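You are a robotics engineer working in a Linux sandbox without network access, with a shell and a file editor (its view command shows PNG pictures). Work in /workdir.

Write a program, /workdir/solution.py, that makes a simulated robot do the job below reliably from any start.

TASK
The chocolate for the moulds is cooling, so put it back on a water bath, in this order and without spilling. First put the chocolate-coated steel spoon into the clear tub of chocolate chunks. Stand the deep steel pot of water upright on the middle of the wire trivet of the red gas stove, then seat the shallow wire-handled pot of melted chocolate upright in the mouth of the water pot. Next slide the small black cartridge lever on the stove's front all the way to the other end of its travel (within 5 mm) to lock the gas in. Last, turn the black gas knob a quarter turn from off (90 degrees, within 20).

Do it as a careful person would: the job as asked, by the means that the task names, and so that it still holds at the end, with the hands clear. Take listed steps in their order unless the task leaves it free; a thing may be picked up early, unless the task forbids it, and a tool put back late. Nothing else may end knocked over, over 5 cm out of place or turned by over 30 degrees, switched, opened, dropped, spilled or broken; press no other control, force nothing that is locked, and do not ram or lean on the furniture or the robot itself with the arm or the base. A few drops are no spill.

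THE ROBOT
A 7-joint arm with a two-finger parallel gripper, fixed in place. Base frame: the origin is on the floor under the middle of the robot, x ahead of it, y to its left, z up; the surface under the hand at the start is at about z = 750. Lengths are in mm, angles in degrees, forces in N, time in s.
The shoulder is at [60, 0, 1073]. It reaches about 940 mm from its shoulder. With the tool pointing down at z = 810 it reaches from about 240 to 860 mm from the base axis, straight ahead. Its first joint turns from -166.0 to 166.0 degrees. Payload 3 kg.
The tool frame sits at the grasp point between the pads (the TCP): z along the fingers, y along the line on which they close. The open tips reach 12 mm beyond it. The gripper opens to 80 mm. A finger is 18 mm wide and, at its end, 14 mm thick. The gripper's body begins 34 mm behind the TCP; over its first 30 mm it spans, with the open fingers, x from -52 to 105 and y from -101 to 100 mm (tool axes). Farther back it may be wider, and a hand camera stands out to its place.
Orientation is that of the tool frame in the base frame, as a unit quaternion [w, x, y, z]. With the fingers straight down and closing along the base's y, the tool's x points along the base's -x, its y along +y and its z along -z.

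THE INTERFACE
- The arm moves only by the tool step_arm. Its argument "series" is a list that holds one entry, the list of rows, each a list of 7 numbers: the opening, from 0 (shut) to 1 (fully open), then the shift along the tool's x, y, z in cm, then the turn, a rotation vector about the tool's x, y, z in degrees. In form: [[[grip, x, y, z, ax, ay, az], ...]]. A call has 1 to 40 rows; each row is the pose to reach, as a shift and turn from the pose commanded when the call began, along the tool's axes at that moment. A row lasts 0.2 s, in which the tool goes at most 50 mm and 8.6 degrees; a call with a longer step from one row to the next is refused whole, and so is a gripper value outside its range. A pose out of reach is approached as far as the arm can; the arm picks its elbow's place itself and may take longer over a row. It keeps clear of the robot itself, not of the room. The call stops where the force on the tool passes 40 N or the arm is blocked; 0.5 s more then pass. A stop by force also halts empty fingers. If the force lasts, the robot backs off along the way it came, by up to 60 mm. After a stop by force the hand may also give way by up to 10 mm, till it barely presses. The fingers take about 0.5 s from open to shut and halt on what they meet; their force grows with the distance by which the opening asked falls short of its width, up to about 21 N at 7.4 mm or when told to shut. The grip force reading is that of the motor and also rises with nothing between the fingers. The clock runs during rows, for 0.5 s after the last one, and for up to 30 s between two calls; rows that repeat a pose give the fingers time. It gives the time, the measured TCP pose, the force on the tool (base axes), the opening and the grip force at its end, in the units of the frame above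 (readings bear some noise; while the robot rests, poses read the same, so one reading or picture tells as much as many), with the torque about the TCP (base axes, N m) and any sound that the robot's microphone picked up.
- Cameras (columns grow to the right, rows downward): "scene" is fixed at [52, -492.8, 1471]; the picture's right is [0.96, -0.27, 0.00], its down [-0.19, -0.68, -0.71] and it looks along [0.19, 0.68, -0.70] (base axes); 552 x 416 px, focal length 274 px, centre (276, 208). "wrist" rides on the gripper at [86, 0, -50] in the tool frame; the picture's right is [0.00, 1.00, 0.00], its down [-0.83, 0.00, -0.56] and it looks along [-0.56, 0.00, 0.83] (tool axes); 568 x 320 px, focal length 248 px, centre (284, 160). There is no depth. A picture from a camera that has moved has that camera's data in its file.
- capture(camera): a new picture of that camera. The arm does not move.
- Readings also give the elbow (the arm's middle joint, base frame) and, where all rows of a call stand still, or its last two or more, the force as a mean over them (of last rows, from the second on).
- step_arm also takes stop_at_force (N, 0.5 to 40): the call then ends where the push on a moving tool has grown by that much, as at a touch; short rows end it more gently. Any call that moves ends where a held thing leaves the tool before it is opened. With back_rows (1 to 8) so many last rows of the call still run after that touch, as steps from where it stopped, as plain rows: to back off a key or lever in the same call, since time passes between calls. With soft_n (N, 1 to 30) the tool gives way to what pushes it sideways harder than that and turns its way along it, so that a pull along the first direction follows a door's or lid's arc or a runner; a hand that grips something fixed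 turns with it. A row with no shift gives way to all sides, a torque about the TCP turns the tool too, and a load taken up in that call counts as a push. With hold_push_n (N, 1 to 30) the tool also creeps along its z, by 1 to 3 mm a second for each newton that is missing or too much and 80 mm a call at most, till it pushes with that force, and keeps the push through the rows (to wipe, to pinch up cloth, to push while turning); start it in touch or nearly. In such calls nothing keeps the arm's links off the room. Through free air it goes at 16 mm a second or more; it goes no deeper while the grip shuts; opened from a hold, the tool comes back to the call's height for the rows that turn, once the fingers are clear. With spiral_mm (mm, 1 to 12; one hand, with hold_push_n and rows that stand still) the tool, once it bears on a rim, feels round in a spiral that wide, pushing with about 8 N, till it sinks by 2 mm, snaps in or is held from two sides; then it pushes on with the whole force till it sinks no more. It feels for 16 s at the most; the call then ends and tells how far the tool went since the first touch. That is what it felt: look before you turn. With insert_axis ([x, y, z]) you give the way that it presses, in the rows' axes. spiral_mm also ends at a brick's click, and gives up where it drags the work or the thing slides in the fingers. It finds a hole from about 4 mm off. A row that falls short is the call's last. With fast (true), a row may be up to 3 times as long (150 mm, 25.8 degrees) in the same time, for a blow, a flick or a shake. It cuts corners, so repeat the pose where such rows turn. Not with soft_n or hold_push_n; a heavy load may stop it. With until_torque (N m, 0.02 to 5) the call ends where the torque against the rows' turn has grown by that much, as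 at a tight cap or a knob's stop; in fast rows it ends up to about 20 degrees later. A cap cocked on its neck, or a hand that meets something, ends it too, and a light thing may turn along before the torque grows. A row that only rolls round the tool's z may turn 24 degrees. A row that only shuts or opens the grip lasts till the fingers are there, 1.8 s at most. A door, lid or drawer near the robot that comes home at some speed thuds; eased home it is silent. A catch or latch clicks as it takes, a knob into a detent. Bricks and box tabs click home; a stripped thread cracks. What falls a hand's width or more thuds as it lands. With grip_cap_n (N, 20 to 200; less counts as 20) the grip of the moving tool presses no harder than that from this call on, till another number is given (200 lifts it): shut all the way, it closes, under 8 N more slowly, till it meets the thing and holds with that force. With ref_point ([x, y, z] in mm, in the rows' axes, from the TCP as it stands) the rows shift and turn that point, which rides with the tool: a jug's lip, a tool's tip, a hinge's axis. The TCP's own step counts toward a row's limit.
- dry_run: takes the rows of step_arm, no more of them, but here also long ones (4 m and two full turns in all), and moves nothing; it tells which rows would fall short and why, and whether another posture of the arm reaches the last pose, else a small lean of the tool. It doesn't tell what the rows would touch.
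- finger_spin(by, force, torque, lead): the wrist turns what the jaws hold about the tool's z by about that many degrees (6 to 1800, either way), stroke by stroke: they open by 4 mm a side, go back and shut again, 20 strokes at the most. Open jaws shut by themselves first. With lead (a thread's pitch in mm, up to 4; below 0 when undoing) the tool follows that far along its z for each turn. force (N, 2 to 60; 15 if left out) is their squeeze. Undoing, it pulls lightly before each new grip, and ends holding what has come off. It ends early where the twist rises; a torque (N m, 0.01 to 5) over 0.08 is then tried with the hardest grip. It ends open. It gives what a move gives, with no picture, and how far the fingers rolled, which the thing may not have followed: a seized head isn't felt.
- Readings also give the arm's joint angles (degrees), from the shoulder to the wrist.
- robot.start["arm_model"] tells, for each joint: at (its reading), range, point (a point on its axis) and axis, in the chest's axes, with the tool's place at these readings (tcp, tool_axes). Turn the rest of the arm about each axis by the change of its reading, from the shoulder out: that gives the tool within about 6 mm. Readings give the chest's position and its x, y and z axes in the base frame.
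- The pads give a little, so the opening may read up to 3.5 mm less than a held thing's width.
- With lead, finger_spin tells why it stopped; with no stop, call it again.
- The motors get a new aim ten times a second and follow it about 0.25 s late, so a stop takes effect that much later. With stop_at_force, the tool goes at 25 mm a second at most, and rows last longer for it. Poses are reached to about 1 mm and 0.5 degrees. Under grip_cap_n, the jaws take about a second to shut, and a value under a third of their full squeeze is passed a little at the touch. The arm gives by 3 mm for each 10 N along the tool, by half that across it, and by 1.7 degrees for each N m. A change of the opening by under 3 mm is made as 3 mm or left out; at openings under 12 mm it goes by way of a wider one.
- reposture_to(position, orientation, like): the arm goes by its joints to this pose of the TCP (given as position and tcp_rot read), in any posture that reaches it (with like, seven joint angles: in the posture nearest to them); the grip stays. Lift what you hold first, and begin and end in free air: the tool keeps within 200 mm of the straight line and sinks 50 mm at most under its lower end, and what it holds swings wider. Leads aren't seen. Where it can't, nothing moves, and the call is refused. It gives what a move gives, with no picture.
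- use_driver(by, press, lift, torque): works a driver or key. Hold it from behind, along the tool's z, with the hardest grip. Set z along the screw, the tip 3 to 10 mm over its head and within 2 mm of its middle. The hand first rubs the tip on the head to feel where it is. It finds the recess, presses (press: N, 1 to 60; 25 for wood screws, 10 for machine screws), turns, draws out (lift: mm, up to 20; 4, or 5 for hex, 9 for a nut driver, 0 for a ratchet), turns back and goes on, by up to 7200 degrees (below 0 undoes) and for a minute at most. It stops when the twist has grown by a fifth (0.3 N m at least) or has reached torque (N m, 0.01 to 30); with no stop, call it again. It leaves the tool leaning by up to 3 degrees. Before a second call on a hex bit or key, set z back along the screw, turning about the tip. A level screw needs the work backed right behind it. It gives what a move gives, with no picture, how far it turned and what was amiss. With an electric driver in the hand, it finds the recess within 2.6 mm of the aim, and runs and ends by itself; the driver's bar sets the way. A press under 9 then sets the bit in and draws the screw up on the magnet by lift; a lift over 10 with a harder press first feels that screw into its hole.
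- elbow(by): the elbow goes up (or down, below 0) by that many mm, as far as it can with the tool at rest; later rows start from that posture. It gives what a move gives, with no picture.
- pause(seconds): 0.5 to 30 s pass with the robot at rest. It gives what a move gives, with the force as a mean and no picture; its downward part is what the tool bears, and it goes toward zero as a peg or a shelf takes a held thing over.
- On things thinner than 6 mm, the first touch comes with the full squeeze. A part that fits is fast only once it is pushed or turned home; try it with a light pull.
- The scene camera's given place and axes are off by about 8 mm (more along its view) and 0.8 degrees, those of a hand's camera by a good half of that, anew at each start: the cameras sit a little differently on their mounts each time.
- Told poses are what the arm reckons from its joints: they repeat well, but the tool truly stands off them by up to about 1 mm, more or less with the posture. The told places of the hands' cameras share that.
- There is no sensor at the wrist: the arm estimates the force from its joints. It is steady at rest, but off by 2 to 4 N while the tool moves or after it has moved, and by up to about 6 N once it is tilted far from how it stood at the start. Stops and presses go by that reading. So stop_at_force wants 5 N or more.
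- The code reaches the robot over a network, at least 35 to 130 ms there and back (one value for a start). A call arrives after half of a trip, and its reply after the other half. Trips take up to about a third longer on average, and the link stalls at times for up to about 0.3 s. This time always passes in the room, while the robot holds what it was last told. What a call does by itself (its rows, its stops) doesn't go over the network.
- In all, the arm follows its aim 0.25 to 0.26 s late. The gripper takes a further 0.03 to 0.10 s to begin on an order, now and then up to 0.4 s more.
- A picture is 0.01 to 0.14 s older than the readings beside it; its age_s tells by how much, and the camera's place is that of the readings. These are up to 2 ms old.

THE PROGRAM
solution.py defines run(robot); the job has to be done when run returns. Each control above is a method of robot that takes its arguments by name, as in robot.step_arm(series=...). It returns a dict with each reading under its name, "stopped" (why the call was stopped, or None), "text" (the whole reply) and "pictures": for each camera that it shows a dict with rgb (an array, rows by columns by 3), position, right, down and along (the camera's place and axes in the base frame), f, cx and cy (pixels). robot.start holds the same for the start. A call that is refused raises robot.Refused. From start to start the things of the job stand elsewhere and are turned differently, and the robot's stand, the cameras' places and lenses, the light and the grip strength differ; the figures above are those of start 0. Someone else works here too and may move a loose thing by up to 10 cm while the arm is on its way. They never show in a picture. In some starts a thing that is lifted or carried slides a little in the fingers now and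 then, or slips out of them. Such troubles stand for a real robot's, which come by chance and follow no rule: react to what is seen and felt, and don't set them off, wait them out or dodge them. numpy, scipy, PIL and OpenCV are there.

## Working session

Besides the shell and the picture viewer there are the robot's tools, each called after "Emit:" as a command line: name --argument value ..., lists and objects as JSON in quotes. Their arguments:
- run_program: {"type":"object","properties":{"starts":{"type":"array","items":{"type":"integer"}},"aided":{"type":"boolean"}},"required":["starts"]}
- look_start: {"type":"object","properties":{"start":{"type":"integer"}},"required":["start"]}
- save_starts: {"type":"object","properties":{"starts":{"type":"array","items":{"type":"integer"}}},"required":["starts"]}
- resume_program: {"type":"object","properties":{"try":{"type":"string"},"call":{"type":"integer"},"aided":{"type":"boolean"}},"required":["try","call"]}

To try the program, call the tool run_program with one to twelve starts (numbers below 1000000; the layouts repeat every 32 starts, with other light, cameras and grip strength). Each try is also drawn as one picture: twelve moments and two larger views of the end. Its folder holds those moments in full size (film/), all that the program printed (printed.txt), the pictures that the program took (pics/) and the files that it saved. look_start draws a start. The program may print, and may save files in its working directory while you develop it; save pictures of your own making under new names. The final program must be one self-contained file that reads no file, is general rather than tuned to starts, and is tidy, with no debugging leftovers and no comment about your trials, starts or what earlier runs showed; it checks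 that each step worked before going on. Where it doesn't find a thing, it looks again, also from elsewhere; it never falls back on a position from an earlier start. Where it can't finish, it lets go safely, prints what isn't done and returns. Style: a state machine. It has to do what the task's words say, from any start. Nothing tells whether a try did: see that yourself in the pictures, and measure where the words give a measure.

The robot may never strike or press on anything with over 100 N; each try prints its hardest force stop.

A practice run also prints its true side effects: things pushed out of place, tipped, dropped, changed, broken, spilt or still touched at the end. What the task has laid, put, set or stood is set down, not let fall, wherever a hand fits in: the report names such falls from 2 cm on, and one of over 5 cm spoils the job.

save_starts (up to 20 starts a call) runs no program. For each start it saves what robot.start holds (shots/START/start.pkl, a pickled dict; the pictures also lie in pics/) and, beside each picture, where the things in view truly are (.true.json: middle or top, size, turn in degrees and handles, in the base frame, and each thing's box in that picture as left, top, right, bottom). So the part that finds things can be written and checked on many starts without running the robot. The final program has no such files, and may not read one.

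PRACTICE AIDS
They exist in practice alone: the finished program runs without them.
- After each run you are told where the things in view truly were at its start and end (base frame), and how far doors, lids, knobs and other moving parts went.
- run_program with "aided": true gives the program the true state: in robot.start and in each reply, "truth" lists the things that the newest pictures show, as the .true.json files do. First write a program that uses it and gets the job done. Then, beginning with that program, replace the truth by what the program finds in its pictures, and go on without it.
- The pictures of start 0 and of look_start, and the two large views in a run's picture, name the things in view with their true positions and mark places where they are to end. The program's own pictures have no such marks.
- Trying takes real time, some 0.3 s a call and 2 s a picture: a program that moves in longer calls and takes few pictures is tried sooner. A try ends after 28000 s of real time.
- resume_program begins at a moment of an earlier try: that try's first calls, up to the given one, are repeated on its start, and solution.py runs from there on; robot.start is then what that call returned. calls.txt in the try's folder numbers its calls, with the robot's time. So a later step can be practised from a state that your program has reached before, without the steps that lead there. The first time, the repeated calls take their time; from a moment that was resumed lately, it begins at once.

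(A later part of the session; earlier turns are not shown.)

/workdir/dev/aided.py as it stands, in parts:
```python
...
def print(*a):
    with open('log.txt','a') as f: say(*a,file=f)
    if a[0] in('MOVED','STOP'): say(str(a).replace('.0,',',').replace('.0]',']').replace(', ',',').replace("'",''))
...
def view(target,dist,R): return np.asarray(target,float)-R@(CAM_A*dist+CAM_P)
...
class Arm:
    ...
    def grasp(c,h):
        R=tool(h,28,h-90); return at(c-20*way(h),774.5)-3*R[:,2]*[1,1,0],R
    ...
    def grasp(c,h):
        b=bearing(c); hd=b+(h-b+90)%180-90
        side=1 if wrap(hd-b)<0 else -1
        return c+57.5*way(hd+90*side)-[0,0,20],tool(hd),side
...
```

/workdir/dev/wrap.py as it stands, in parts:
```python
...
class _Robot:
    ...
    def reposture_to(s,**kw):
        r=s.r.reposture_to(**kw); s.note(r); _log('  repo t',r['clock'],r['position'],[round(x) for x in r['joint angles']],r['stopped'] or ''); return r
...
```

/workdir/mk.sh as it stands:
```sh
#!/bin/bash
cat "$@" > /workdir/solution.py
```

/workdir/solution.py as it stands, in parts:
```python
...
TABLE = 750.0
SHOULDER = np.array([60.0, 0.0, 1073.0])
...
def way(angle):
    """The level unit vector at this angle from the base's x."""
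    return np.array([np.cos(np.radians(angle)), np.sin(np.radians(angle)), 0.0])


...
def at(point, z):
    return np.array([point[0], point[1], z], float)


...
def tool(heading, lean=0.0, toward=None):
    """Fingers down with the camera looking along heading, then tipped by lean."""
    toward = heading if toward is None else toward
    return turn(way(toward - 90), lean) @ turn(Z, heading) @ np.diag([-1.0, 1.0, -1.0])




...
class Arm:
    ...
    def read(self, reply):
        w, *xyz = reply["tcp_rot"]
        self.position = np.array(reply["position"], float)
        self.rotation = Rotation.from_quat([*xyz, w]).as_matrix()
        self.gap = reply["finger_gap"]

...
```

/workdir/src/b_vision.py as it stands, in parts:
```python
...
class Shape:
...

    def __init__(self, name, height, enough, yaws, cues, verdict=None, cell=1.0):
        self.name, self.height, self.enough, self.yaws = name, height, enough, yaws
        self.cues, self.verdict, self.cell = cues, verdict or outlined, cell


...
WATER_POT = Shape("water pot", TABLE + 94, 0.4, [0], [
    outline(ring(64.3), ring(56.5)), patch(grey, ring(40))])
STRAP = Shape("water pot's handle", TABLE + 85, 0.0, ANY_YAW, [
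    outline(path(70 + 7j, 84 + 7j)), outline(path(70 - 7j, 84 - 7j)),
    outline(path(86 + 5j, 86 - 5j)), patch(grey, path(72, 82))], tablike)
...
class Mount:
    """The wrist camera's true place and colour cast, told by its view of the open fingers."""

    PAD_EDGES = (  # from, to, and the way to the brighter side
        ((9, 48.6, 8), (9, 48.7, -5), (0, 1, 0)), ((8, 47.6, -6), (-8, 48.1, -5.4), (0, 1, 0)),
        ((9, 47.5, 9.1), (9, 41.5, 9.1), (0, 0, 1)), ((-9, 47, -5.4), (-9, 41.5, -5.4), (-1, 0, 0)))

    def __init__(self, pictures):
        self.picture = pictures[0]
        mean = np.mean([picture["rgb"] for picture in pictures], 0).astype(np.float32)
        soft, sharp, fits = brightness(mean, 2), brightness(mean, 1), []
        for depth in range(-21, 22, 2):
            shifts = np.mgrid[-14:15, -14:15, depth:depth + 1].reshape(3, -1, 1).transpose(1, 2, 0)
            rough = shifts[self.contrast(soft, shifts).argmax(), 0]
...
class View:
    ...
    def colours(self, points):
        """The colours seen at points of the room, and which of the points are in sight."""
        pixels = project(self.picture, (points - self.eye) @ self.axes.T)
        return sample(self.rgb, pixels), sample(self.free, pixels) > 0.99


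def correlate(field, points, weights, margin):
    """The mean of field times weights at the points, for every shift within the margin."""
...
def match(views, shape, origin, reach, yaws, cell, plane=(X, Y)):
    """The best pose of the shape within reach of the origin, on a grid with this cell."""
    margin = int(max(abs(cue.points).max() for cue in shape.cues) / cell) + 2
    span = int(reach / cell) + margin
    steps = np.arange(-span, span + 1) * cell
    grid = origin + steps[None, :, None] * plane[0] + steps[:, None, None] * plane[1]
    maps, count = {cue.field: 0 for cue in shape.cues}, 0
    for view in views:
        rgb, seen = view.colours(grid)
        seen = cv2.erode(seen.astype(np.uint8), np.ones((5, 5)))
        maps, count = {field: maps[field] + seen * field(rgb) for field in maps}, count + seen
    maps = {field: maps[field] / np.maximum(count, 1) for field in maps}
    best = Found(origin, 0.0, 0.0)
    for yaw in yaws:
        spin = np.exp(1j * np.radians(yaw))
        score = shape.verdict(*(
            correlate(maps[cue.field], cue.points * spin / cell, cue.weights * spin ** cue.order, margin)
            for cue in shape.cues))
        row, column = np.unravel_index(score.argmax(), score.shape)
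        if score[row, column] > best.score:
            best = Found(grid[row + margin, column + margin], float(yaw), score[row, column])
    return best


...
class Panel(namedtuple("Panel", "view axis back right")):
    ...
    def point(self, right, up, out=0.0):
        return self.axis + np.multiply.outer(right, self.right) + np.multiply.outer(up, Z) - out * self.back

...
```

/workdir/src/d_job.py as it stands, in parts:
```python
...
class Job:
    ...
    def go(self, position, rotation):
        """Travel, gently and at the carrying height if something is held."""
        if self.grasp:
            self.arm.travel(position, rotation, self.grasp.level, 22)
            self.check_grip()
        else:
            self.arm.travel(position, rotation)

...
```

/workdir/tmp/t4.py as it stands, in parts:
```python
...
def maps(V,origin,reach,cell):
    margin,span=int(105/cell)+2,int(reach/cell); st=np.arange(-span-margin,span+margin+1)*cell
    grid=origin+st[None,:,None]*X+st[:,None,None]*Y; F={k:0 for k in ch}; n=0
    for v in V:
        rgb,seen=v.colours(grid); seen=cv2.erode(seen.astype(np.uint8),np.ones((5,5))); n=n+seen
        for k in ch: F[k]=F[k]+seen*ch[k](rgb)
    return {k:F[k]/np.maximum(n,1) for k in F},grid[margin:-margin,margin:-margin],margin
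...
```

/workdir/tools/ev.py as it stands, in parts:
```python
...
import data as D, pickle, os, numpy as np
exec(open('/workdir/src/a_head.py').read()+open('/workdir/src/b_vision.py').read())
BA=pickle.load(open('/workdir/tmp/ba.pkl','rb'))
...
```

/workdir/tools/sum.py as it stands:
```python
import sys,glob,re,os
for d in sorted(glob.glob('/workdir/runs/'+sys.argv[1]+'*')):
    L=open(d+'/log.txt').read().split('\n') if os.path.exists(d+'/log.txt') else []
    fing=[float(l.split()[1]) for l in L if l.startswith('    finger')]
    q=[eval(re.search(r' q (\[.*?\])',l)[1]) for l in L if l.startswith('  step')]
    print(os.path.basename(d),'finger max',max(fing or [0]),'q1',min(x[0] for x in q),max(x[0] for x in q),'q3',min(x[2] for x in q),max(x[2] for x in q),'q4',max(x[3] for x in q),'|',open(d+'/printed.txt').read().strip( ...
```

```bash
cd /workdir && python3 - <<'E'
def sub(f,a,b):
    s=open(f).read(); assert s.count(a)==1,(f,a,s.count(a)); open(f,'w').write(s.replace(a,b))
s=open('src/a_head.py').read().rstrip('\n')+'\n'; open('src/a_head.py','w').write(s)
sub('src/b_vision.py','''    def __init__(self, name, height, enough, yaws, cues, verdict=None, cell=1.0):''','''    def __init__(self, name, height, enough, yaws, cues, verdict=None, cell=1.0):''')
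sub('src/b_vision.py','''        ((9, 47.5, 9.1), (9, 41.5, 9.1), (0, 0, 1)), ((-9, 47, -5.4), (-9, 41.5, -5.4), (-1, 0, 0)))''','''        ((9, 47.5, 9.1), (9, 41.5, 9.1), (0, 0, 1)), ((-9, 47, -5.4), (-9, 41.5, -5.4), (-1, 0, 0)))''')
E
./mk.sh src/*.py; awk 'length>100{print FNR": "$0}' solution.py; python3 - <<'E'
import ast,re,collections
s=open('/workdir/solution.py').read()
print([m.start() for m in re.finditer(r'\n{4,}',s)])
t=ast.parse(s)
names=[]
for n in ast.walk(t):
    if isinstance(n,(ast.FunctionDef,ast.ClassDef)): names.append(n.name)
for n in t.body:
    if isinstance(n,ast.Assign):
        for x in ast.walk(n.targets[0]):
            if isinstance(x,ast.Name): names.append(x.id)
    if isinstance(n,(ast.Import,ast.ImportFrom)):
        names+= [a.asname or a.name for a in n.names]
for n in names:
    c=len(re.findall(r'\b'+n+r'\b',s))
    if c<2: print('unused',n)
E
```

```text
258:         light, dark = (np.concatenate([(line + (gap / 2 - 40) * Y) * [1, side, 1] for side in sides])
320:             correlate(maps[cue.field], cue.points * spin / cell, cue.weights * spin ** cue.order, margin)
352:         return self.axis + np.multiply.outer(right, self.right) + np.multiply.outer(up, Z) - out * self.back
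356:         rgb = self.view.colours(self.point(56, np.array([np.arange(15, 22), np.arange(-18, -11)])))[0]
454:         count = np.pi / 2 * max(np.linalg.norm(position - start) / pace, angle / min(pace / 5, 7.5), 1)
479:             self.read(self.robot.reposture_to(position=[350, 0, TABLE + 400], orientation=[0, 0, 1, 0],
591:             self.go(at(SHOULDER + radius * way(angle + swing), TABLE + 400), tool(angle + swing, lean))
597:             self.seen[shape] = match(views, shape, np.array([600, 0, shape.height]), 650, shape.yaws, 2.0)
600:         """Look for a thing near a place from two sides, and from a third if it is not right there."""
612:             found = found._replace(yaw=match(views, STRAP, found.place - 9 * Z, 2, STRAP.yaws, 1.0).yaw)
662:         return np.sign((self.seen[WATER_POT].place - self.grasp.position) @ self.grasp.rotation[:, 1])
[]
```

```bash
cd /workdir && python3 - <<'E'
def sub(f,a,b):
    s=open(f).read(); assert s.count(a)==1,(f,a,s.count(a)); open(f,'w').write(s.replace(a,b))
sub('src/b_vision.py','''        light, dark = (np.concatenate([(line + (gap / 2 - 40) * Y) * [1, side, 1] for side in sides])
                       for line in (edge + outward, edge - outward))
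''','''        edge += (gap / 2 - 40) * Y
        light, dark = (np.concatenate([line * [1, side, 1] for side in sides])
                       for line in (edge + outward, edge - outward))
''')
sub('src/b_vision.py','''        score = shape.verdict(*(
            correlate(maps[cue.field], cue.points * spin / cell, cue.weights * spin ** cue.order, margin)
            for cue in shape.cues))
''','''        score = shape.verdict(*(
            correlate(maps[field], points * spin / cell, weights * spin ** order, margin)
            for field, points, weights, order in shape.cues))
''')
sub('src/b_vision.py','''        return self.axis + np.multiply.outer(right, self.right) + np.multiply.outer(up, Z) - out * self.back
''','''        origin = self.axis - out * self.back
        return origin + np.multiply.outer(right, self.right) + np.multiply.outer(up, Z)
''')
sub('src/b_vision.py','''        rgb = self.view.colours(self.point(56, np.array([np.arange(15, 22), np.arange(-18, -11)])))[0]
''','''        slot_ends = np.array([np.arange(15, 22), np.arange(-18, -11)])
        rgb = self.view.colours(self.point(56, slot_ends))[0]
''')
sub('src/c_arm.py','''        count = np.pi / 2 * max(np.linalg.norm(position - start) / pace, angle / min(pace / 5, 7.5), 1)
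''','''        length = np.linalg.norm(position - start)
        count = np.pi / 2 * max(length / pace, angle / min(pace / 5, 7.5), 1)
''')
sub('src/c_arm.py','''            self.read(self.robot.reposture_to(position=[350, 0, TABLE + 400], orientation=[0, 0, 1, 0],
                                              like=[0, -43, 0, 144, 0, 79, 0]))
''','''            self.read(self.robot.reposture_to(
                position=[350, 0, TABLE + 400], orientation=[0, 0, 1, 0],
                like=[0, -43, 0, 144, 0, 79, 0]))
''')
sub('src/d_job.py','''            self.go(at(SHOULDER + radius * way(angle + swing), TABLE + 400), tool(angle + swing, lean))
''','''            heading = angle + swing
            self.go(at(SHOULDER + radius * way(heading), TABLE + 400), tool(heading, lean))
''')
sub('src/d_job.py','''            self.seen[shape] = match(views, shape, np.array([600, 0, shape.height]), 650, shape.yaws, 2.0)
''','''            self.seen[shape] = match(views, shape, at(600 * X, shape.height), 650, shape.yaws, 2.0)
''')
sub('src/d_job.py','''"""Look for a thing near a place from two sides, and from a third if it is not right there."""''','''"""Look for a thing near a place from two sides, and from a third if it is not just there."""''')
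sub('src/d_job.py','''"""Look for a thing near a place from two sides, and from a third if it is not just there."""''','''"""Look for a thing near a place from two sides, and in doubt from a third."""''')
sub('src/d_job.py','''            found = found._replace(yaw=match(views, STRAP, found.place - 9 * Z, 2, STRAP.yaws, 1.0).yaw)
''','''            handle = match(views, STRAP, found.place - 9 * Z, 2, STRAP.yaws, 1.0)
            found = found._replace(yaw=handle.yaw)
''')
sub('src/d_job.py','''        return np.sign((self.seen[WATER_POT].place - self.grasp.position) @ self.grasp.rotation[:, 1])
''','''        inward = self.seen[WATER_POT].place - self.grasp.position
        return np.sign(inward @ self.grasp.rotation[:, 1])
''')
E
./mk.sh src/*.py; awk 'length>100{print FNR": "$0}' solution.py; python3 -c "import solution" && ./mk.sh src/*.py dev/wrap.py
```

```text
(no output)
```

Emit:
run_program --starts '[2045,2042,3001,3003]' --aided true

```text
start 2045: the program ran to its end; ended at 266 s after 143 calls; force stops 0; side effects: none; picture: runs/028_start2045/film.png
truly, at the start (base frame, mm): dessert spoon middle [628.0, -201.0, 764.0], turned -89.0 degrees; chocolate chunk tub middle [844.0, 46.0, 794.0], turned -84.0 degrees; steel water pot middle [331.0, -393.0, 797.0], turned 46.0 degrees; stove trivet top [806.0, -299.0, 865.0], turned -90.0 degrees; melting pot middle [588.0, 93.0, 784.0], turned -100.0 degrees; water bath top [344.0, -406.0, 790.0], turned 68.0 degrees; cartridge lever middle [669.0, -463.0, 818.0], slid to 0.0 (shut 0.0, open 34.0); gas knob middle [669.0, -407.0, 798.0], turned to 0.0 degrees (shut 0.0, open 170.0); filled mould middle [589.0, -75.0, 753.0], turned 2.0 degrees
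truly, at the end (base frame, mm): dessert spoon middle [839.0, 48.0, 825.0], turned -96.0 degrees; chocolate chunk tub middle [844.0, 46.0, 794.0], turned -84.0 degrees; steel water pot middle [816.0, -280.0, 912.0], turned -21.0 degrees; melting pot middle [774.0, -277.0, 947.0], turned -120.0 degrees; cartridge lever middle [669.0, -463.0, 784.0], slid to 34.0 (shut 0.0, open 34.0); gas knob middle [669.0, -407.0, 798.0], turned to 90.3 degrees (shut 0.0, open 170.0); chopping board middle [608.0, -375.0, 754.0], turned -93.0 degrees; cartridge cover middle [817.0, -460.0, 832.0], turned to -0.0 degrees (shut 0.0, open 100.0); foil wrapper middle [668.0, -627.0, 751.0], its own corners [[619.0, -619.0, 751.0], [647.0, -672.0, 751.0], [717.0, -635.0, 750.0], [689.0, -582.0, 751.0]], 100% lying open; wire trivet middle [812.0, -291.0, 853.0], turned -90.0 degrees; foil wrapper middle [671.0, -633.0, 751.0], its own corners [[621.0, -637.0, 751.0], [661.0, -682.0, 751.0], [721.0, -629.0, 751.0], [681.0, -584.0, 751.0]], 100% lying open; foil wrapper middle [674.0, -635.0, 751.0], its own corners [[624.0, -633.0, 751.0], [658.0, -682.0, 751.0], [724.0, -637.0, 751.0], [690.0, -588.0, 751.0]], 100% lying open; portable gas stove middle [810.0, -327.0, 806.0], turned -91.0 degrees; gas cartridge middle [824.0, -450.0, 803.0], turned 89.0 degrees; label sheet middle [703.0, -666.0, 750.0], its own corners [[501.0, -522.0, 750.0], [507.0, -819.0, 751.0], [905.0, -810.0, 750.0], [899.0, -513.0, 750.0]], 100% lying open; filled mould middle [589.0, -75.0, 753.0], turned 2.0 degrees
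truly, parts that move: cartridge lever slides from 0 (shut) to 34 (open) mm: 0 at the start, 0 to 34 on the way, 34 at the end; gas knob turns from 0 (shut) to 170 (open) degrees: 0 at the start, 0 to 90.3 on the way, 90.3 at the end; cartridge cover turns from 0 (shut) to 100 (open) degrees: -0 at the start, -0 to -0 on the way, -0 at the end
Done.

start 2042: the program ran to its end; ended at 360 s after 192 calls; force stops 0; side effects: none; picture: runs/028_start2042/film.png
truly, at the start (base frame, mm): dessert spoon middle [628.0, -201.0, 764.0], turned -89.0 degrees; chocolate chunk tub middle [844.0, 46.0, 794.0], turned -84.0 degrees; steel water pot middle [354.0, -462.0, 797.0], turned 34.0 degrees; stove trivet top [806.0, -299.0, 865.0], turned -90.0 degrees; melting pot middle [588.0, 93.0, 784.0], turned -100.0 degrees; water bath top [364.0, -478.0, 790.0], turned 56.0 degrees; cartridge lever middle [669.0, -463.0, 818.0], slid to 0.0 (shut 0.0, open 34.0); gas knob middle [669.0, -407.0, 798.0], turned to 0.0 degrees (shut 0.0, open 170.0); chopping board middle [608.0, -375.0, 754.0], turned -93.0 degrees
truly, at the end (base frame, mm): dessert spoon middle [840.0, 44.0, 825.0], turned -97.0 degrees; chocolate chunk tub middle [844.0, 46.0, 794.0], turned -85.0 degrees; steel water pot middle [805.0, -319.0, 912.0], turned 159.0 degrees; stove trivet top [806.0, -299.0, 865.0], turned -90.0 degrees; melting pot middle [779.0, -283.0, 946.0], turned -121.0 degrees; cartridge lever middle [669.0, -463.0, 784.0], slid to 34.0 (shut 0.0, open 34.0); gas knob middle [669.0, -407.0, 798.0], turned to 90.0 degrees (shut 0.0, open 170.0); chopping board middle [608.0, -375.0, 754.0], turned -93.0 degrees; cartridge cover middle [817.0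, -460.0, 832.0], turned to -0.0 degrees (shut 0.0, open 100.0); wire trivet middle [812.0, -291.0, 853.0], turned -90.0 degrees; foil wrapper middle [668.0, -627.0, 751.0], its own corners [[619.0, -619.0, 751.0], [647.0, -672.0, 751.0], [717.0, -635.0, 750.0], [689.0, -582.0, 751.0]], 100% lying open; foil wrapper middle [671.0, -633.0, 751.0], its own corners [[621.0, -637.0, 751.0], [661.0, -682.0, 751.0], [721.0, -629.0, 751.0], [681.0, -584.0, 751.0]], 100% lying open; foil wrapper middle [674.0, -635.0, 751.0], its own corners [[624.0, -633.0, 751.0], [658.0, -682.0, 751.0], [724.0, -637.0, 751.0], [690.0, -588.0, 751.0]], 100% lying open; portable gas stove middle [810.0, -327.0, 806.0], turned -91.0 degrees; gas cartridge middle [824.0, -450.0, 803.0], turned -91.0 degrees; label sheet middle [703.0, -666.0, 750.0], its own corners [[501.0, -522.0, 750.0], [507.0, -819.0, 751.0], [905.0, -810.0, 750.0], [899.0, -513.0, 750.0]], 100% lying open
truly, parts that move: cartridge lever slides from 0 (shut) to 34 (open) mm: 0 at the start, 0 to 34 on the way, 34 at the end; gas knob turns from 0 (shut) to 170 (open) degrees: 0 at the start, 0 to 90 on the way, 90 at the end; cartridge cover turns from 0 (shut) to 100 (open) degrees: -0 at the start, -0 to -0 on the way, -0 at the end
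take_water_pot: the water pot is sliding out of the fingers
take_melting_pot: a move was stopped: stopped in row 8: the held thing left the tool; the commanded pose is now the measured one
Done.

start 3001: the program ran to its end; ended at 254 s after 145 calls; force stops 0; side effects: none; picture: runs/028_start3001/film.png
truly, at the start (base frame, mm): dessert spoon middle [628.0, -1.0, 764.0], turned -89.0 degrees; chocolate chunk tub middle [844.0, 246.0, 794.0], turned -84.0 degrees; steel water pot middle [385.0, -316.0, 797.0], turned 64.0 degrees; stove trivet top [806.0, -99.0, 865.0], turned -90.0 degrees; melting pot middle [588.0, 293.0, 784.0], turned -100.0 degrees; water bath top [402.0, -324.0, 790.0], turned 86.0 degrees; cartridge lever middle [669.0, -263.0, 818.0], slid to 0.0 (shut 0.0, open 34.0); gas knob middle [669.0, -207.0, 798.0], turned to 0.0 degrees (shut 0.0, open 170.0)
truly, at the end (base frame, mm): dessert spoon middle [839.0, 244.0, 824.0], turned -97.0 degrees; chocolate chunk tub middle [844.0, 246.0, 794.0], turned -85.0 degrees; steel water pot middle [815.0, -78.0, 912.0], turned -3.0 degrees; stove trivet top [806.0, -99.0, 865.0], turned -90.0 degrees; melting pot middle [781.0, -77.0, 946.0], turned -119.0 degrees; cartridge lever middle [669.0, -263.0, 784.0], slid to 34.0 (shut 0.0, open 34.0); gas knob middle [669.0, -207.0, 798.0], turned to 90.0 degrees (shut 0.0, open 170.0); chopping board middle [608.0, -175.0, 754.0], turned -93.0 degrees; cartridge cover middle [817.0, -260.0, 832.0], turned to -0.0 degrees (shut 0.0, open 100.0); foil wrapper middle [668.0, -427.0, 751.0], its own corners [[619.0, -419.0, 751.0], [647.0, -472.0, 751.0], [717.0, -435.0, 750.0], [689.0, -382.0, 751.0]], 100% lying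 open; wire trivet middle [812.0, -90.0, 853.0], turned -90.0 degrees; foil wrapper middle [671.0, -433.0, 751.0], its own corners [[621.0, -437.0, 751.0], [661.0, -482.0, 751.0], [721.0, -429.0, 751.0], [681.0, -384.0, 751.0]], 100% lying open; foil wrapper middle [674.0, -435.0, 751.0], its own corners [[624.0, -433.0, 751.0], [658.0, -482.0, 751.0], [724.0, -437.0, 751.0], [690.0, -388.0, 751.0]], 100% lying open; portable gas stove middle [811.0, -127.0, 806.0], turned -91.0 degrees; label sheet middle [703.0, -466.0, 750.0], its own corners [[501.0, -322.0, 750.0], [507.0, -619.0, 751.0], [905.0, -610.0, 750.0], [899.0, -313.0, 750.0]], 100% lying open; filled mould middle [589.0, 125.0, 753.0], turned 2.0 degrees
truly, parts that move: cartridge lever slides from 0 (shut) to 34 (open) mm: 0 at the start, 0 to 34 on the way, 34 at the end; gas knob turns from 0 (shut) to 170 (open) degrees: 0 at the start, 0 to 90 on the way, 90 at the end; cartridge cover turns from 0 (shut) to 100 (open) degrees: -0 at the start, -0 to -0 on the way, -0 at the end
Done.

start 3003: the program ran to its end; ended at 281 s after 146 calls; force stops 0; side effects: none; picture: runs/028_start3003/film.png
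truly, at the start (base frame, mm): dessert spoon middle [678.0, -151.0, 764.0], turned -89.0 degrees; chocolate chunk tub middle [894.0, 96.0, 794.0], turned -84.0 degrees; steel water pot middle [328.0, -190.0, 797.0], turned -23.0 degrees; stove trivet top [856.0, -249.0, 865.0], turned -90.0 degrees; melting pot middle [638.0, 143.0, 784.0], turned -100.0 degrees; water bath top [321.0, -207.0, 790.0], turned -1.0 degrees; cartridge lever middle [719.0, -413.0, 818.0], slid to 0.0 (shut 0.0, open 34.0); gas knob middle [719.0, -357.0, 798.0], turned to 0.0 degrees (shut 0.0, open 170.0)
truly, at the end (base frame, mm): dessert spoon middle [890.0, 98.0, 825.0], turned -96.0 degrees; chocolate chunk tub middle [894.0, 96.0, 794.0], turned -85.0 degrees; steel water pot middle [852.0, -265.0, 912.0], turned 163.0 degrees; melting pot middle [824.0, -228.0, 947.0], turned -119.0 degrees; cartridge lever middle [719.0, -413.0, 784.0], slid to 34.0 (shut 0.0, open 34.0); gas knob middle [719.0, -357.0, 798.0], turned to 90.0 degrees (shut 0.0, open 170.0); chopping board middle [658.0, -325.0, 754.0], turned -93.0 degrees; cartridge cover middle [867.0, -410.0, 832.0], turned to -0.0 degrees (shut 0.0, open 100.0); foil wrapper middle [718.0, -577.0, 751.0], its own corners [[669.0, -569.0, 751.0], [697.0, -622.0, 751.0], [767.0, -585.0, 750.0], [739.0, -532.0, 751.0]], 100% lying open; wire trivet middle [862.0, -240.0, 853.0], turned -90.0 degrees; foil wrapper middle [721.0, -583.0, 751.0], its own corners [[671.0, -587.0, 751.0], [711.0, -632.0, 751.0], [771.0, -579.0, 751.0], [731.0, -534.0, 751.0]], 100% lying open; foil wrapper middle [724.0, -585.0, 751.0], its own corners [[674.0, -583.0, 751.0], [708.0, -632.0, 751.0], [774.0, -587.0, 751.0], [740.0, -538.0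, 751.0]], 100% lying open; portable gas stove middle [860.0, -277.0, 806.0], turned -91.0 degrees; gas cartridge middle [874.0, -400.0, 803.0], turned -91.0 degrees; label sheet middle [753.0, -616.0, 750.0], its own corners [[551.0, -472.0, 750.0], [557.0, -769.0, 751.0], [955.0, -760.0, 750.0], [949.0, -463.0, 750.0]], 100% lying open; filled mould middle [639.0, -25.0, 753.0], turned 2.0 degrees
truly, parts that move: cartridge lever slides from 0 (shut) to 34 (open) mm: 0 at the start, 0 to 34 on the way, 34 at the end; gas knob turns from 0 (shut) to 170 (open) degrees: 0 at the start, 0 to 90 on the way, 90 at the end; cartridge cover turns from 0 (shut) to 100 (open) degrees: -0 at the start, -0 to -0 on the way, -0 at the end
Done.
```

```bash
cd /workdir && python3 tools/sum.py 028 && grep -n -E "==|SETBACK|finger|step" runs/028_start2042/log.txt | sed -n '30,125p' | cut -c1-220
```

```text
028_start2042 finger max 0.2 q1 -70 15 q3 -34 47 q4 153 | take_water_pot: the water pot is sliding out of the fingers / take_melting_pot: a move was stopped: stopped in row 8: the held thing left the tool; the commanded pose is now the measured one / Done. []
028_start2045 finger max -0.0 q1 -69 13 q3 -30 46 q4 152 | Done. []
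028_start3001 finger max -0.0 q1 -53 18 q3 -16 40 q4 148 | Done. []
028_start3003 finger max 0.01 q1 -54 13 q3 -14 37 q4 168 | Done. []
62:  step 9  t 87.9 [835.1,27.8,910.6] f [-1.8,0.4,-1.4] gap 13.6 q [-1,41,4,90,-31,27,-41]  
63:  step 2  t 89.0 [834.3,30.1,914] f [0,-0.2,0] gap 13.6 q [0,41,4,90,-31,27,-40]  
64:== check_spoon
65:  step 13  t 92.2 [812.2,21.6,997] f [-0.2,-0.6,-0.5] gap 80.0 q [-2,46,7,59,-7,78,-20]  
68:== take_water_pot
69:  step 2  t 93.3 [812.2,21.4,1014.5] f [-0.8,0.5,-0.2] gap 80.0 q [-2,46,7,57,-7,80,-20]  
70:  step 16  t 97.1 [776.7,-264.6,1018.5] f [0,0.5,-0.4] gap 80.0 q [-16,44,-7,62,4,73,22]  
72:  step 11  t 100.1 [759.9,-305.7,1017.7] f [-0.2,1,-0.1] gap 80.0 q [-24,43,0,63,1,72,-24]  
75:  step 19  t 104.7 [361.8,-472.3,1013.7] f [-1,0.3,0.4] gap 80.0 q [-40,15,-20,107,11,75,15]  
76:  step 2  t 105.7 [362.1,-472.2,1009.5] f [-0.9,-0.3,1.3] gap 80.0 q [-40,15,-20,107,11,75,15]  
78:  step 11  t 108.6 [356.1,-476.6,1009.9] f [-1,0.4,1] gap 80.0 q [-40,15,-17,107,-1,74,-21]  
82:  step 7  t 111.4 [359.9,-472.4,933.9] f [-0.6,-0.3,0.6] gap 80.0 q [-39,13,-18,124,6,44,-4]  
85:  step 6  t 113.4 [412.2,-446.3,879.2] f [-0.7,1,-0.4] gap 44.1 q [-37,20,-15,123,9,37,-2]  
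86:  step 22 8 t 118.4 [411.7,-447.4,813.8] f [-0.2,0.8,2.1] gap 44.1 q [-40,28,-11,123,11,30,-3]  
87:  step 5  t 120.4 [410.7,-447.6,815.8] f [-3.3,0.6,2.4] gap 4.9 q [-39,28,-12,123,9,30,-2]  
88:  step 3  t 121.6 [412.1,-446.6,821.6] f [-1.9,0.9,-3.1] gap 4.3 q [-40,27,-11,123,11,31,-3]  ([358,-461,801],36,4)
90:    finger 0.01
91:  step 4  t 123.2 [412.3,-447.3,837] f [0,-0.7,-0.2] gap 9.3 q [-40,25,-12,123,10,32,-2]  ([355,-465,797],37,0)
92:  step 2  t 124.2 [412.5,-446.9,837.2] f [1,0.6,5.7] gap 4.9 q [-39,25,-13,123,8,32,-1]  ([356,-464,797],37,0)
94:    finger 0.20
95:SETBACK the water pot is sliding out of the fingers
96:  step 5  t 126.0 [412.5,-447,837.2] f [0.8,0.9,6.2] gap 4.9 q [-39,25,-13,123,8,32,-1]  ([356,-464,797],37,0)
97:  step 10 9 t 127.2 [412.4,-447.1,840.2] f [-1.4,0.4,4.1] gap 4.6 q [-38,25,-13,123,8,32,-1] stopped in row 3: the force on the tool changed by as much as was aske ([357,-463,798],37,2)
98:  step 5  t 130.3 [411.9,-447.2,841.1] f [-0.1,-0.2,0.3] gap 44.4 q [-38,25,-13,123,7,32,0]  ([358,-463,797],37,0)
99:  step 9  t 132.7 [409.3,-447.6,901.5] f [-0.1,0.6,-0.1] gap 44.4 q [-39,18,-14,123,7,40,-2]  
100:  step 2  t 133.7 [412.1,-447.8,906.7] f [-1.5,0.2,-0.4] gap 44.4 q [-37,17,-15,123,4,40,2]  
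101:  step 6  t 135.6 [411.5,-447.8,1070.3] f [-1.2,-0.2,-0.4] gap 44.4 q [-35,4,-16,114,-1,62,5]  
103:== take_water_pot
104:  step 18  t 142.1 [775,-259.6,1018.2] f [-1.4,0,1] gap 80.0 q [-14,45,-10,60,7,76,21]  
105:  step 2  t 143.1 [773.4,-263.3,1018.9] f [0,0.6,-0.7] gap 80.0 q [-15,45,-10,60,7,76,20]  
107:  step 11  t 146.1 [758.6,-301.2,1019.9] f [-1.6,-0.3,0.1] gap 80.0 q [-21,44,-4,60,2,76,-24]  
110:  step 19  t 150.6 [362,-470.1,1014.9] f [-0.9,-0.5,1.1] gap 80.0 q [-37,15,-24,106,12,76,14]  
111:  step 2  t 151.7 [362.1,-470.1,1009.5] f [-1.1,-0.2,0.9] gap 80.0 q [-37,15,-24,107,12,74,14]  
113:  step 11  t 154.6 [356.5,-473.3,1010] f [-0.7,0.6,0.1] gap 80.0 q [-37,14,-21,108,-1,73,-22]  
117:  step 7  t 157.4 [364.6,-471,934.5] f [-1.4,0.4,0.1] gap 80.0 q [-36,14,-21,124,7,44,-5]  
120:  step 5  t 159.2 [414.6,-443.4,879.3] f [-1,0.8,0.1] gap 44.1 q [-34,20,-17,123,10,38,-6]  
121:  step 22 8 t 164.2 [414,-443.7,814.1] f [-1.3,0,0.4] gap 44.1 q [-36,29,-15,123,14,30,-9]  
122:  step 5  t 166.0 [413.4,-444.6,815.6] f [-1.4,1.3,4.3] gap 4.9 q [-35,28,-16,123,13,30,-8]  
123:  step 3  t 167.2 [414.8,-443.1,820.8] f [-1.9,-0.5,-2.6] gap 4.3 q [-36,28,-15,123,14,31,-9]  ([363,-461,800],39,4)
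124:  step 3  t 168.4 [414.8,-443.8,823.5] f [-0.9,0.6,-5.7] gap 4.3 q [-35,27,-16,123,13,31,-7]  ([362,-461,803],38,3)
126:    finger 0.01
127:  step 4  t 170.0 [414.4,-443.3,835.5] f [-1.3,0,-4.7] gap 4.3 q [-34,26,-17,124,12,32,-6]  ([361,-461,816],38,3)
129:    finger 0.01
130:  step 3  t 171.3 [414.4,-443.5,844.2] f [-0.3,0,-5.2] gap 4.3 q [-34,25,-17,124,11,33,-6]  ([362,-461,824],38,3)
132:    finger 0.01
133:  step 4  t 172.9 [414.4,-443.5,854] f [-1,0.1,-5] gap 4.3 q [-33,24,-18,124,11,34,-6]  ([362,-461,834],38,3)
135:    finger 0.01
136:  step 4  t 174.4 [414.7,-444,864.3] f [-1.6,0.6,-4.8] gap 4.3 q [-33,22,-18,124,10,35,-5]  ([362,-462,844],38,3)
138:    finger 0.01
139:  step 4  t 176.0 [414,-443.6,873.7] f [-0.6,0.6,-4.9] gap 4.3 q [-33,21,-18,124,9,36,-5]  ([361,-461,854],38,3)
141:    finger 0.01
142:  step 4  t 177.5 [414.5,-443.3,883.8] f [-0.6,0.6,-5.1] gap 4.3 q [-32,20,-19,124,9,38,-4]  ([362,-461,864],38,3)
144:    finger 0.01
145:  step 4  t 179.1 [414.7,-443.2,894.2] f [-0.5,-0.1,-4.3] gap 4.3 q [-32,19,-19,124,8,39,-4]  ([362,-461,874],38,3)
147:    finger 0.01
148:  step 4  t 180.7 [413.8,-444.1,904.4] f [-0.3,-0.3,-6] gap 4.3 q [-32,18,-20,123,8,40,-4]  ([361,-462,884],38,3)
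150:    finger 0.01
151:  step 4  t 182.2 [414,-443.7,913.6] f [-1.3,0.2,-4.9] gap 4.3 q [-32,16,-20,123,7,41,-3]  ([361,-461,894],38,3)
153:    finger 0.01
154:  step 4  t 183.9 [414.4,-443,924.8] f [0.4,0.5,-4.3] gap 4.3 q [-31,15,-20,123,6,42,-3]  ([361,-461,905],38,3)
156:    finger 0.01
157:  step 3  t 185.2 [414.6,-444,933.4] f [-0.9,-0.1,-3.5] gap 4.3 q [-31,14,-20,123,6,44,-3]  ([362,-462,913],38,3)
159:    finger 0.01
160:  step 4  t 186.9 [414.6,-443.9,944.3] f [-0.3,0.1,-4.5] gap 4.3 q [-31,13,-20,122,5,45,-2]  ([362,-462,924],38,3)
162:    finger 0.02
163:  step 4  t 188.4 [414.7,-443.4,953.5] f [-0.8,-0.2,-5.8] gap 4.3 q [-31,12,-21,122,5,46,-2]  ([362,-461,933],38,3)
165:    finger 0.02
166:  step 4  t 189.9 [413.9,-443.2,964.3] f [-1.2,0.2,-4.5] gap 4.3 q [-31,11,-21,122,4,48,-2]  ([361,-461,944],38,3)
168:    finger 0.01
169:  step 4  t 191.5 [414.2,-444,973.9] f [-0.5,0.1,-5.5] gap 4.3 q [-31,10,-21,121,4,49,-1]  ([361,-462,954],38,3)
171:    finger 0.02
172:== stand_water_pot
173:  step 24  t 197.0 [586.9,-360.8,972.7] f [-0.5,0.7,-3.3] gap 4.3 q [-27,20,-8,106,3,51,-44]  ([577,-416,953],99,3)
174:  step 24  t 202.5 [759.3,-279.6,973.8] f [-1.2,0.3,-3.6] gap 4.3 q [-25,40,5,74,-3,61,-88]  ([803,-317,957],159,0)
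175:  step 19 6 t 206.8 [759,-280.2,929.1] f [-1.7,-0.1,-0.8] gap 4.3 q [-25,43,5,77,-4,56,-88] stopped in row 19: the force on the tool changed by as much as was ask ([803,-317,912],159,0)
176:  step 5  t 208.6 [759.5,-280.4,929.1] f [-1.4,0,0] gap 44.4 q [-25,43,5,76,-4,56,-88]  ([803,-317,912],159,0)
177:  step 9  t 211.0 [759.2,-280.3,993.5] f [0,0.1,-0.3] gap 44.4 q [-25,40,5,73,-3,63,-88]  
178:== check_water_pot
179:  step 26  t 216.9 [766.7,-255.8,1111.5] f [-0.7,1,0.3] gap 80.0 q [-12,39,-12,58,6,81,22]  
181:  step 11  t 219.8 [747.8,-301.3,1112.2] f [-1.1,0.9,1.1] gap 80.0 q [-21,38,-5,58,5,81,-26]  
185:== take_melting_pot
186:  step 15  t 224.2 [622.7,84.1,1013.9] f [-1.7,-0.1,0.6] gap 80.0 q [4,15,3,105,5,75,19]  
187:  step 2  t 225.2 [623,84.3,971.8] f [0,0.2,0.7] gap 80.0 q [4,18,3,107,5,70,18]  
189:  step 11  t 228.2 [624.6,78,971.2] f [-1.3,1.8,0.7] gap 80.0 q [4,18,6,107,-8,70,-16]  
192:  step 34  t 236.4 [549.2,100.8,904.5] f [-0.7,1,-0.1] gap 80.0 q [2,6,4,142,-104,11,-62]  
195:  step 3  t 237.9 [546.5,101.4,869.8] f [-0.9,0.5,1] gap 62.1 q [2,12,5,139,-117,12,-50]  
196:  step 22 8 t 243.0 [545.8,101.1,804.8] f [-1.4,0.4,1.7] gap 62.1 q [0,22,9,135,-131,18,-35]  
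197:  step 5  t 244.8 [545.8,101.2,803.6] f [-1.8,-0.4,1.2] gap 35.1 q [0,22,9,135,-132,18,-34]  
198:  step 8  t 246.7 [546.3,100.6,834.3] f [-2,-0.6,-0.2] gap 0.0 q [1,17,8,137,-126,15,-40] stopped in row 8: the held thing left the tool; the commanded pose is  ([584,96,784],-102,0)
199:SETBACK a move was stopped: stopped in row 8: the held thing left the tool; the commanded pose is now the measured one
200:  step 5  t 248.3 [546.3,100.6,834.3] f [-1.8,-0.6,-0.1] gap 0.0 q [1,17,7,137,-126,15,-40]  ([584,96,784],-102,0)
201:  step 5  t 250.1 [546.3,100.6,834.3] f [-1.8,-0.6,-0.1] gap 20.0 q [1,17,7,137,-126,15,-40]  
202:  step 6  t 251.9 [523,105.3,866.8] f [-2.1,0.5,-0.4] gap 20.0 q [2,10,7,143,-120,13,-46]  
203:  step 8  t 254.3 [522.4,104.9,1069.9] f [-2,0,-0.6] gap 20.0 q [15,-23,-3,153,-42,21,-122]  
205:== take_melting_pot
206:  step 9  t 260.4 [535.4,103.3,1013.8] f [-0.9,0,1.9] gap 79.5 q [2,2,8,123,6,71,18]  
```

View /workdir/runs/028_start2042/film.png

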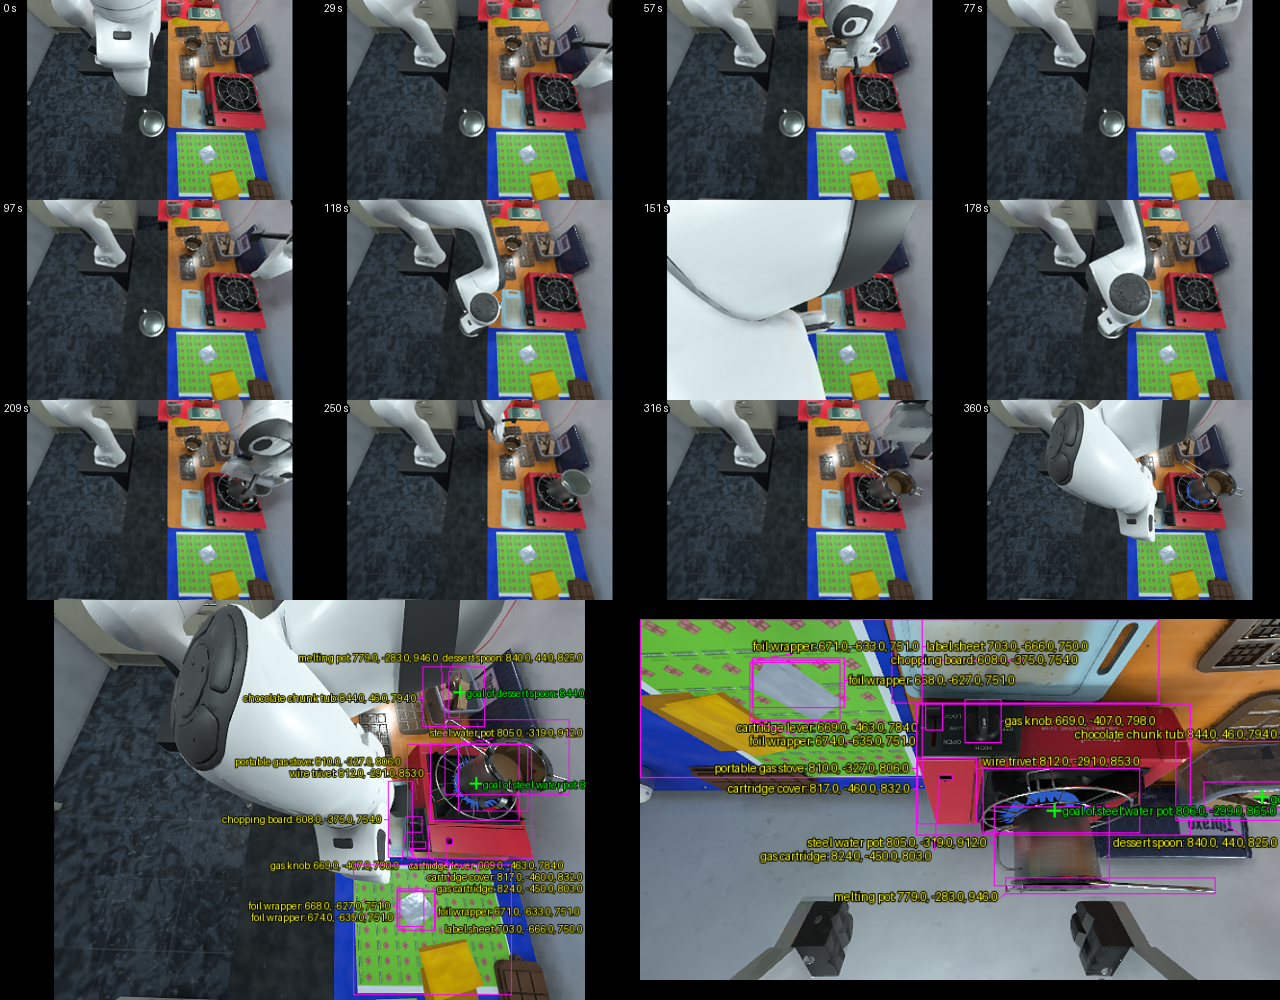

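```bash
cd /workdir && ./mk.sh src/*.py && md5sum solution.py && grep -n -i -E "truth|open\(|pickle|start [0-9]|trial|debug" solution.py; wc -l solution.py
```

```text
be9182380b2b54c6def1b96ea7007efe  solution.py
919 solution.py
```

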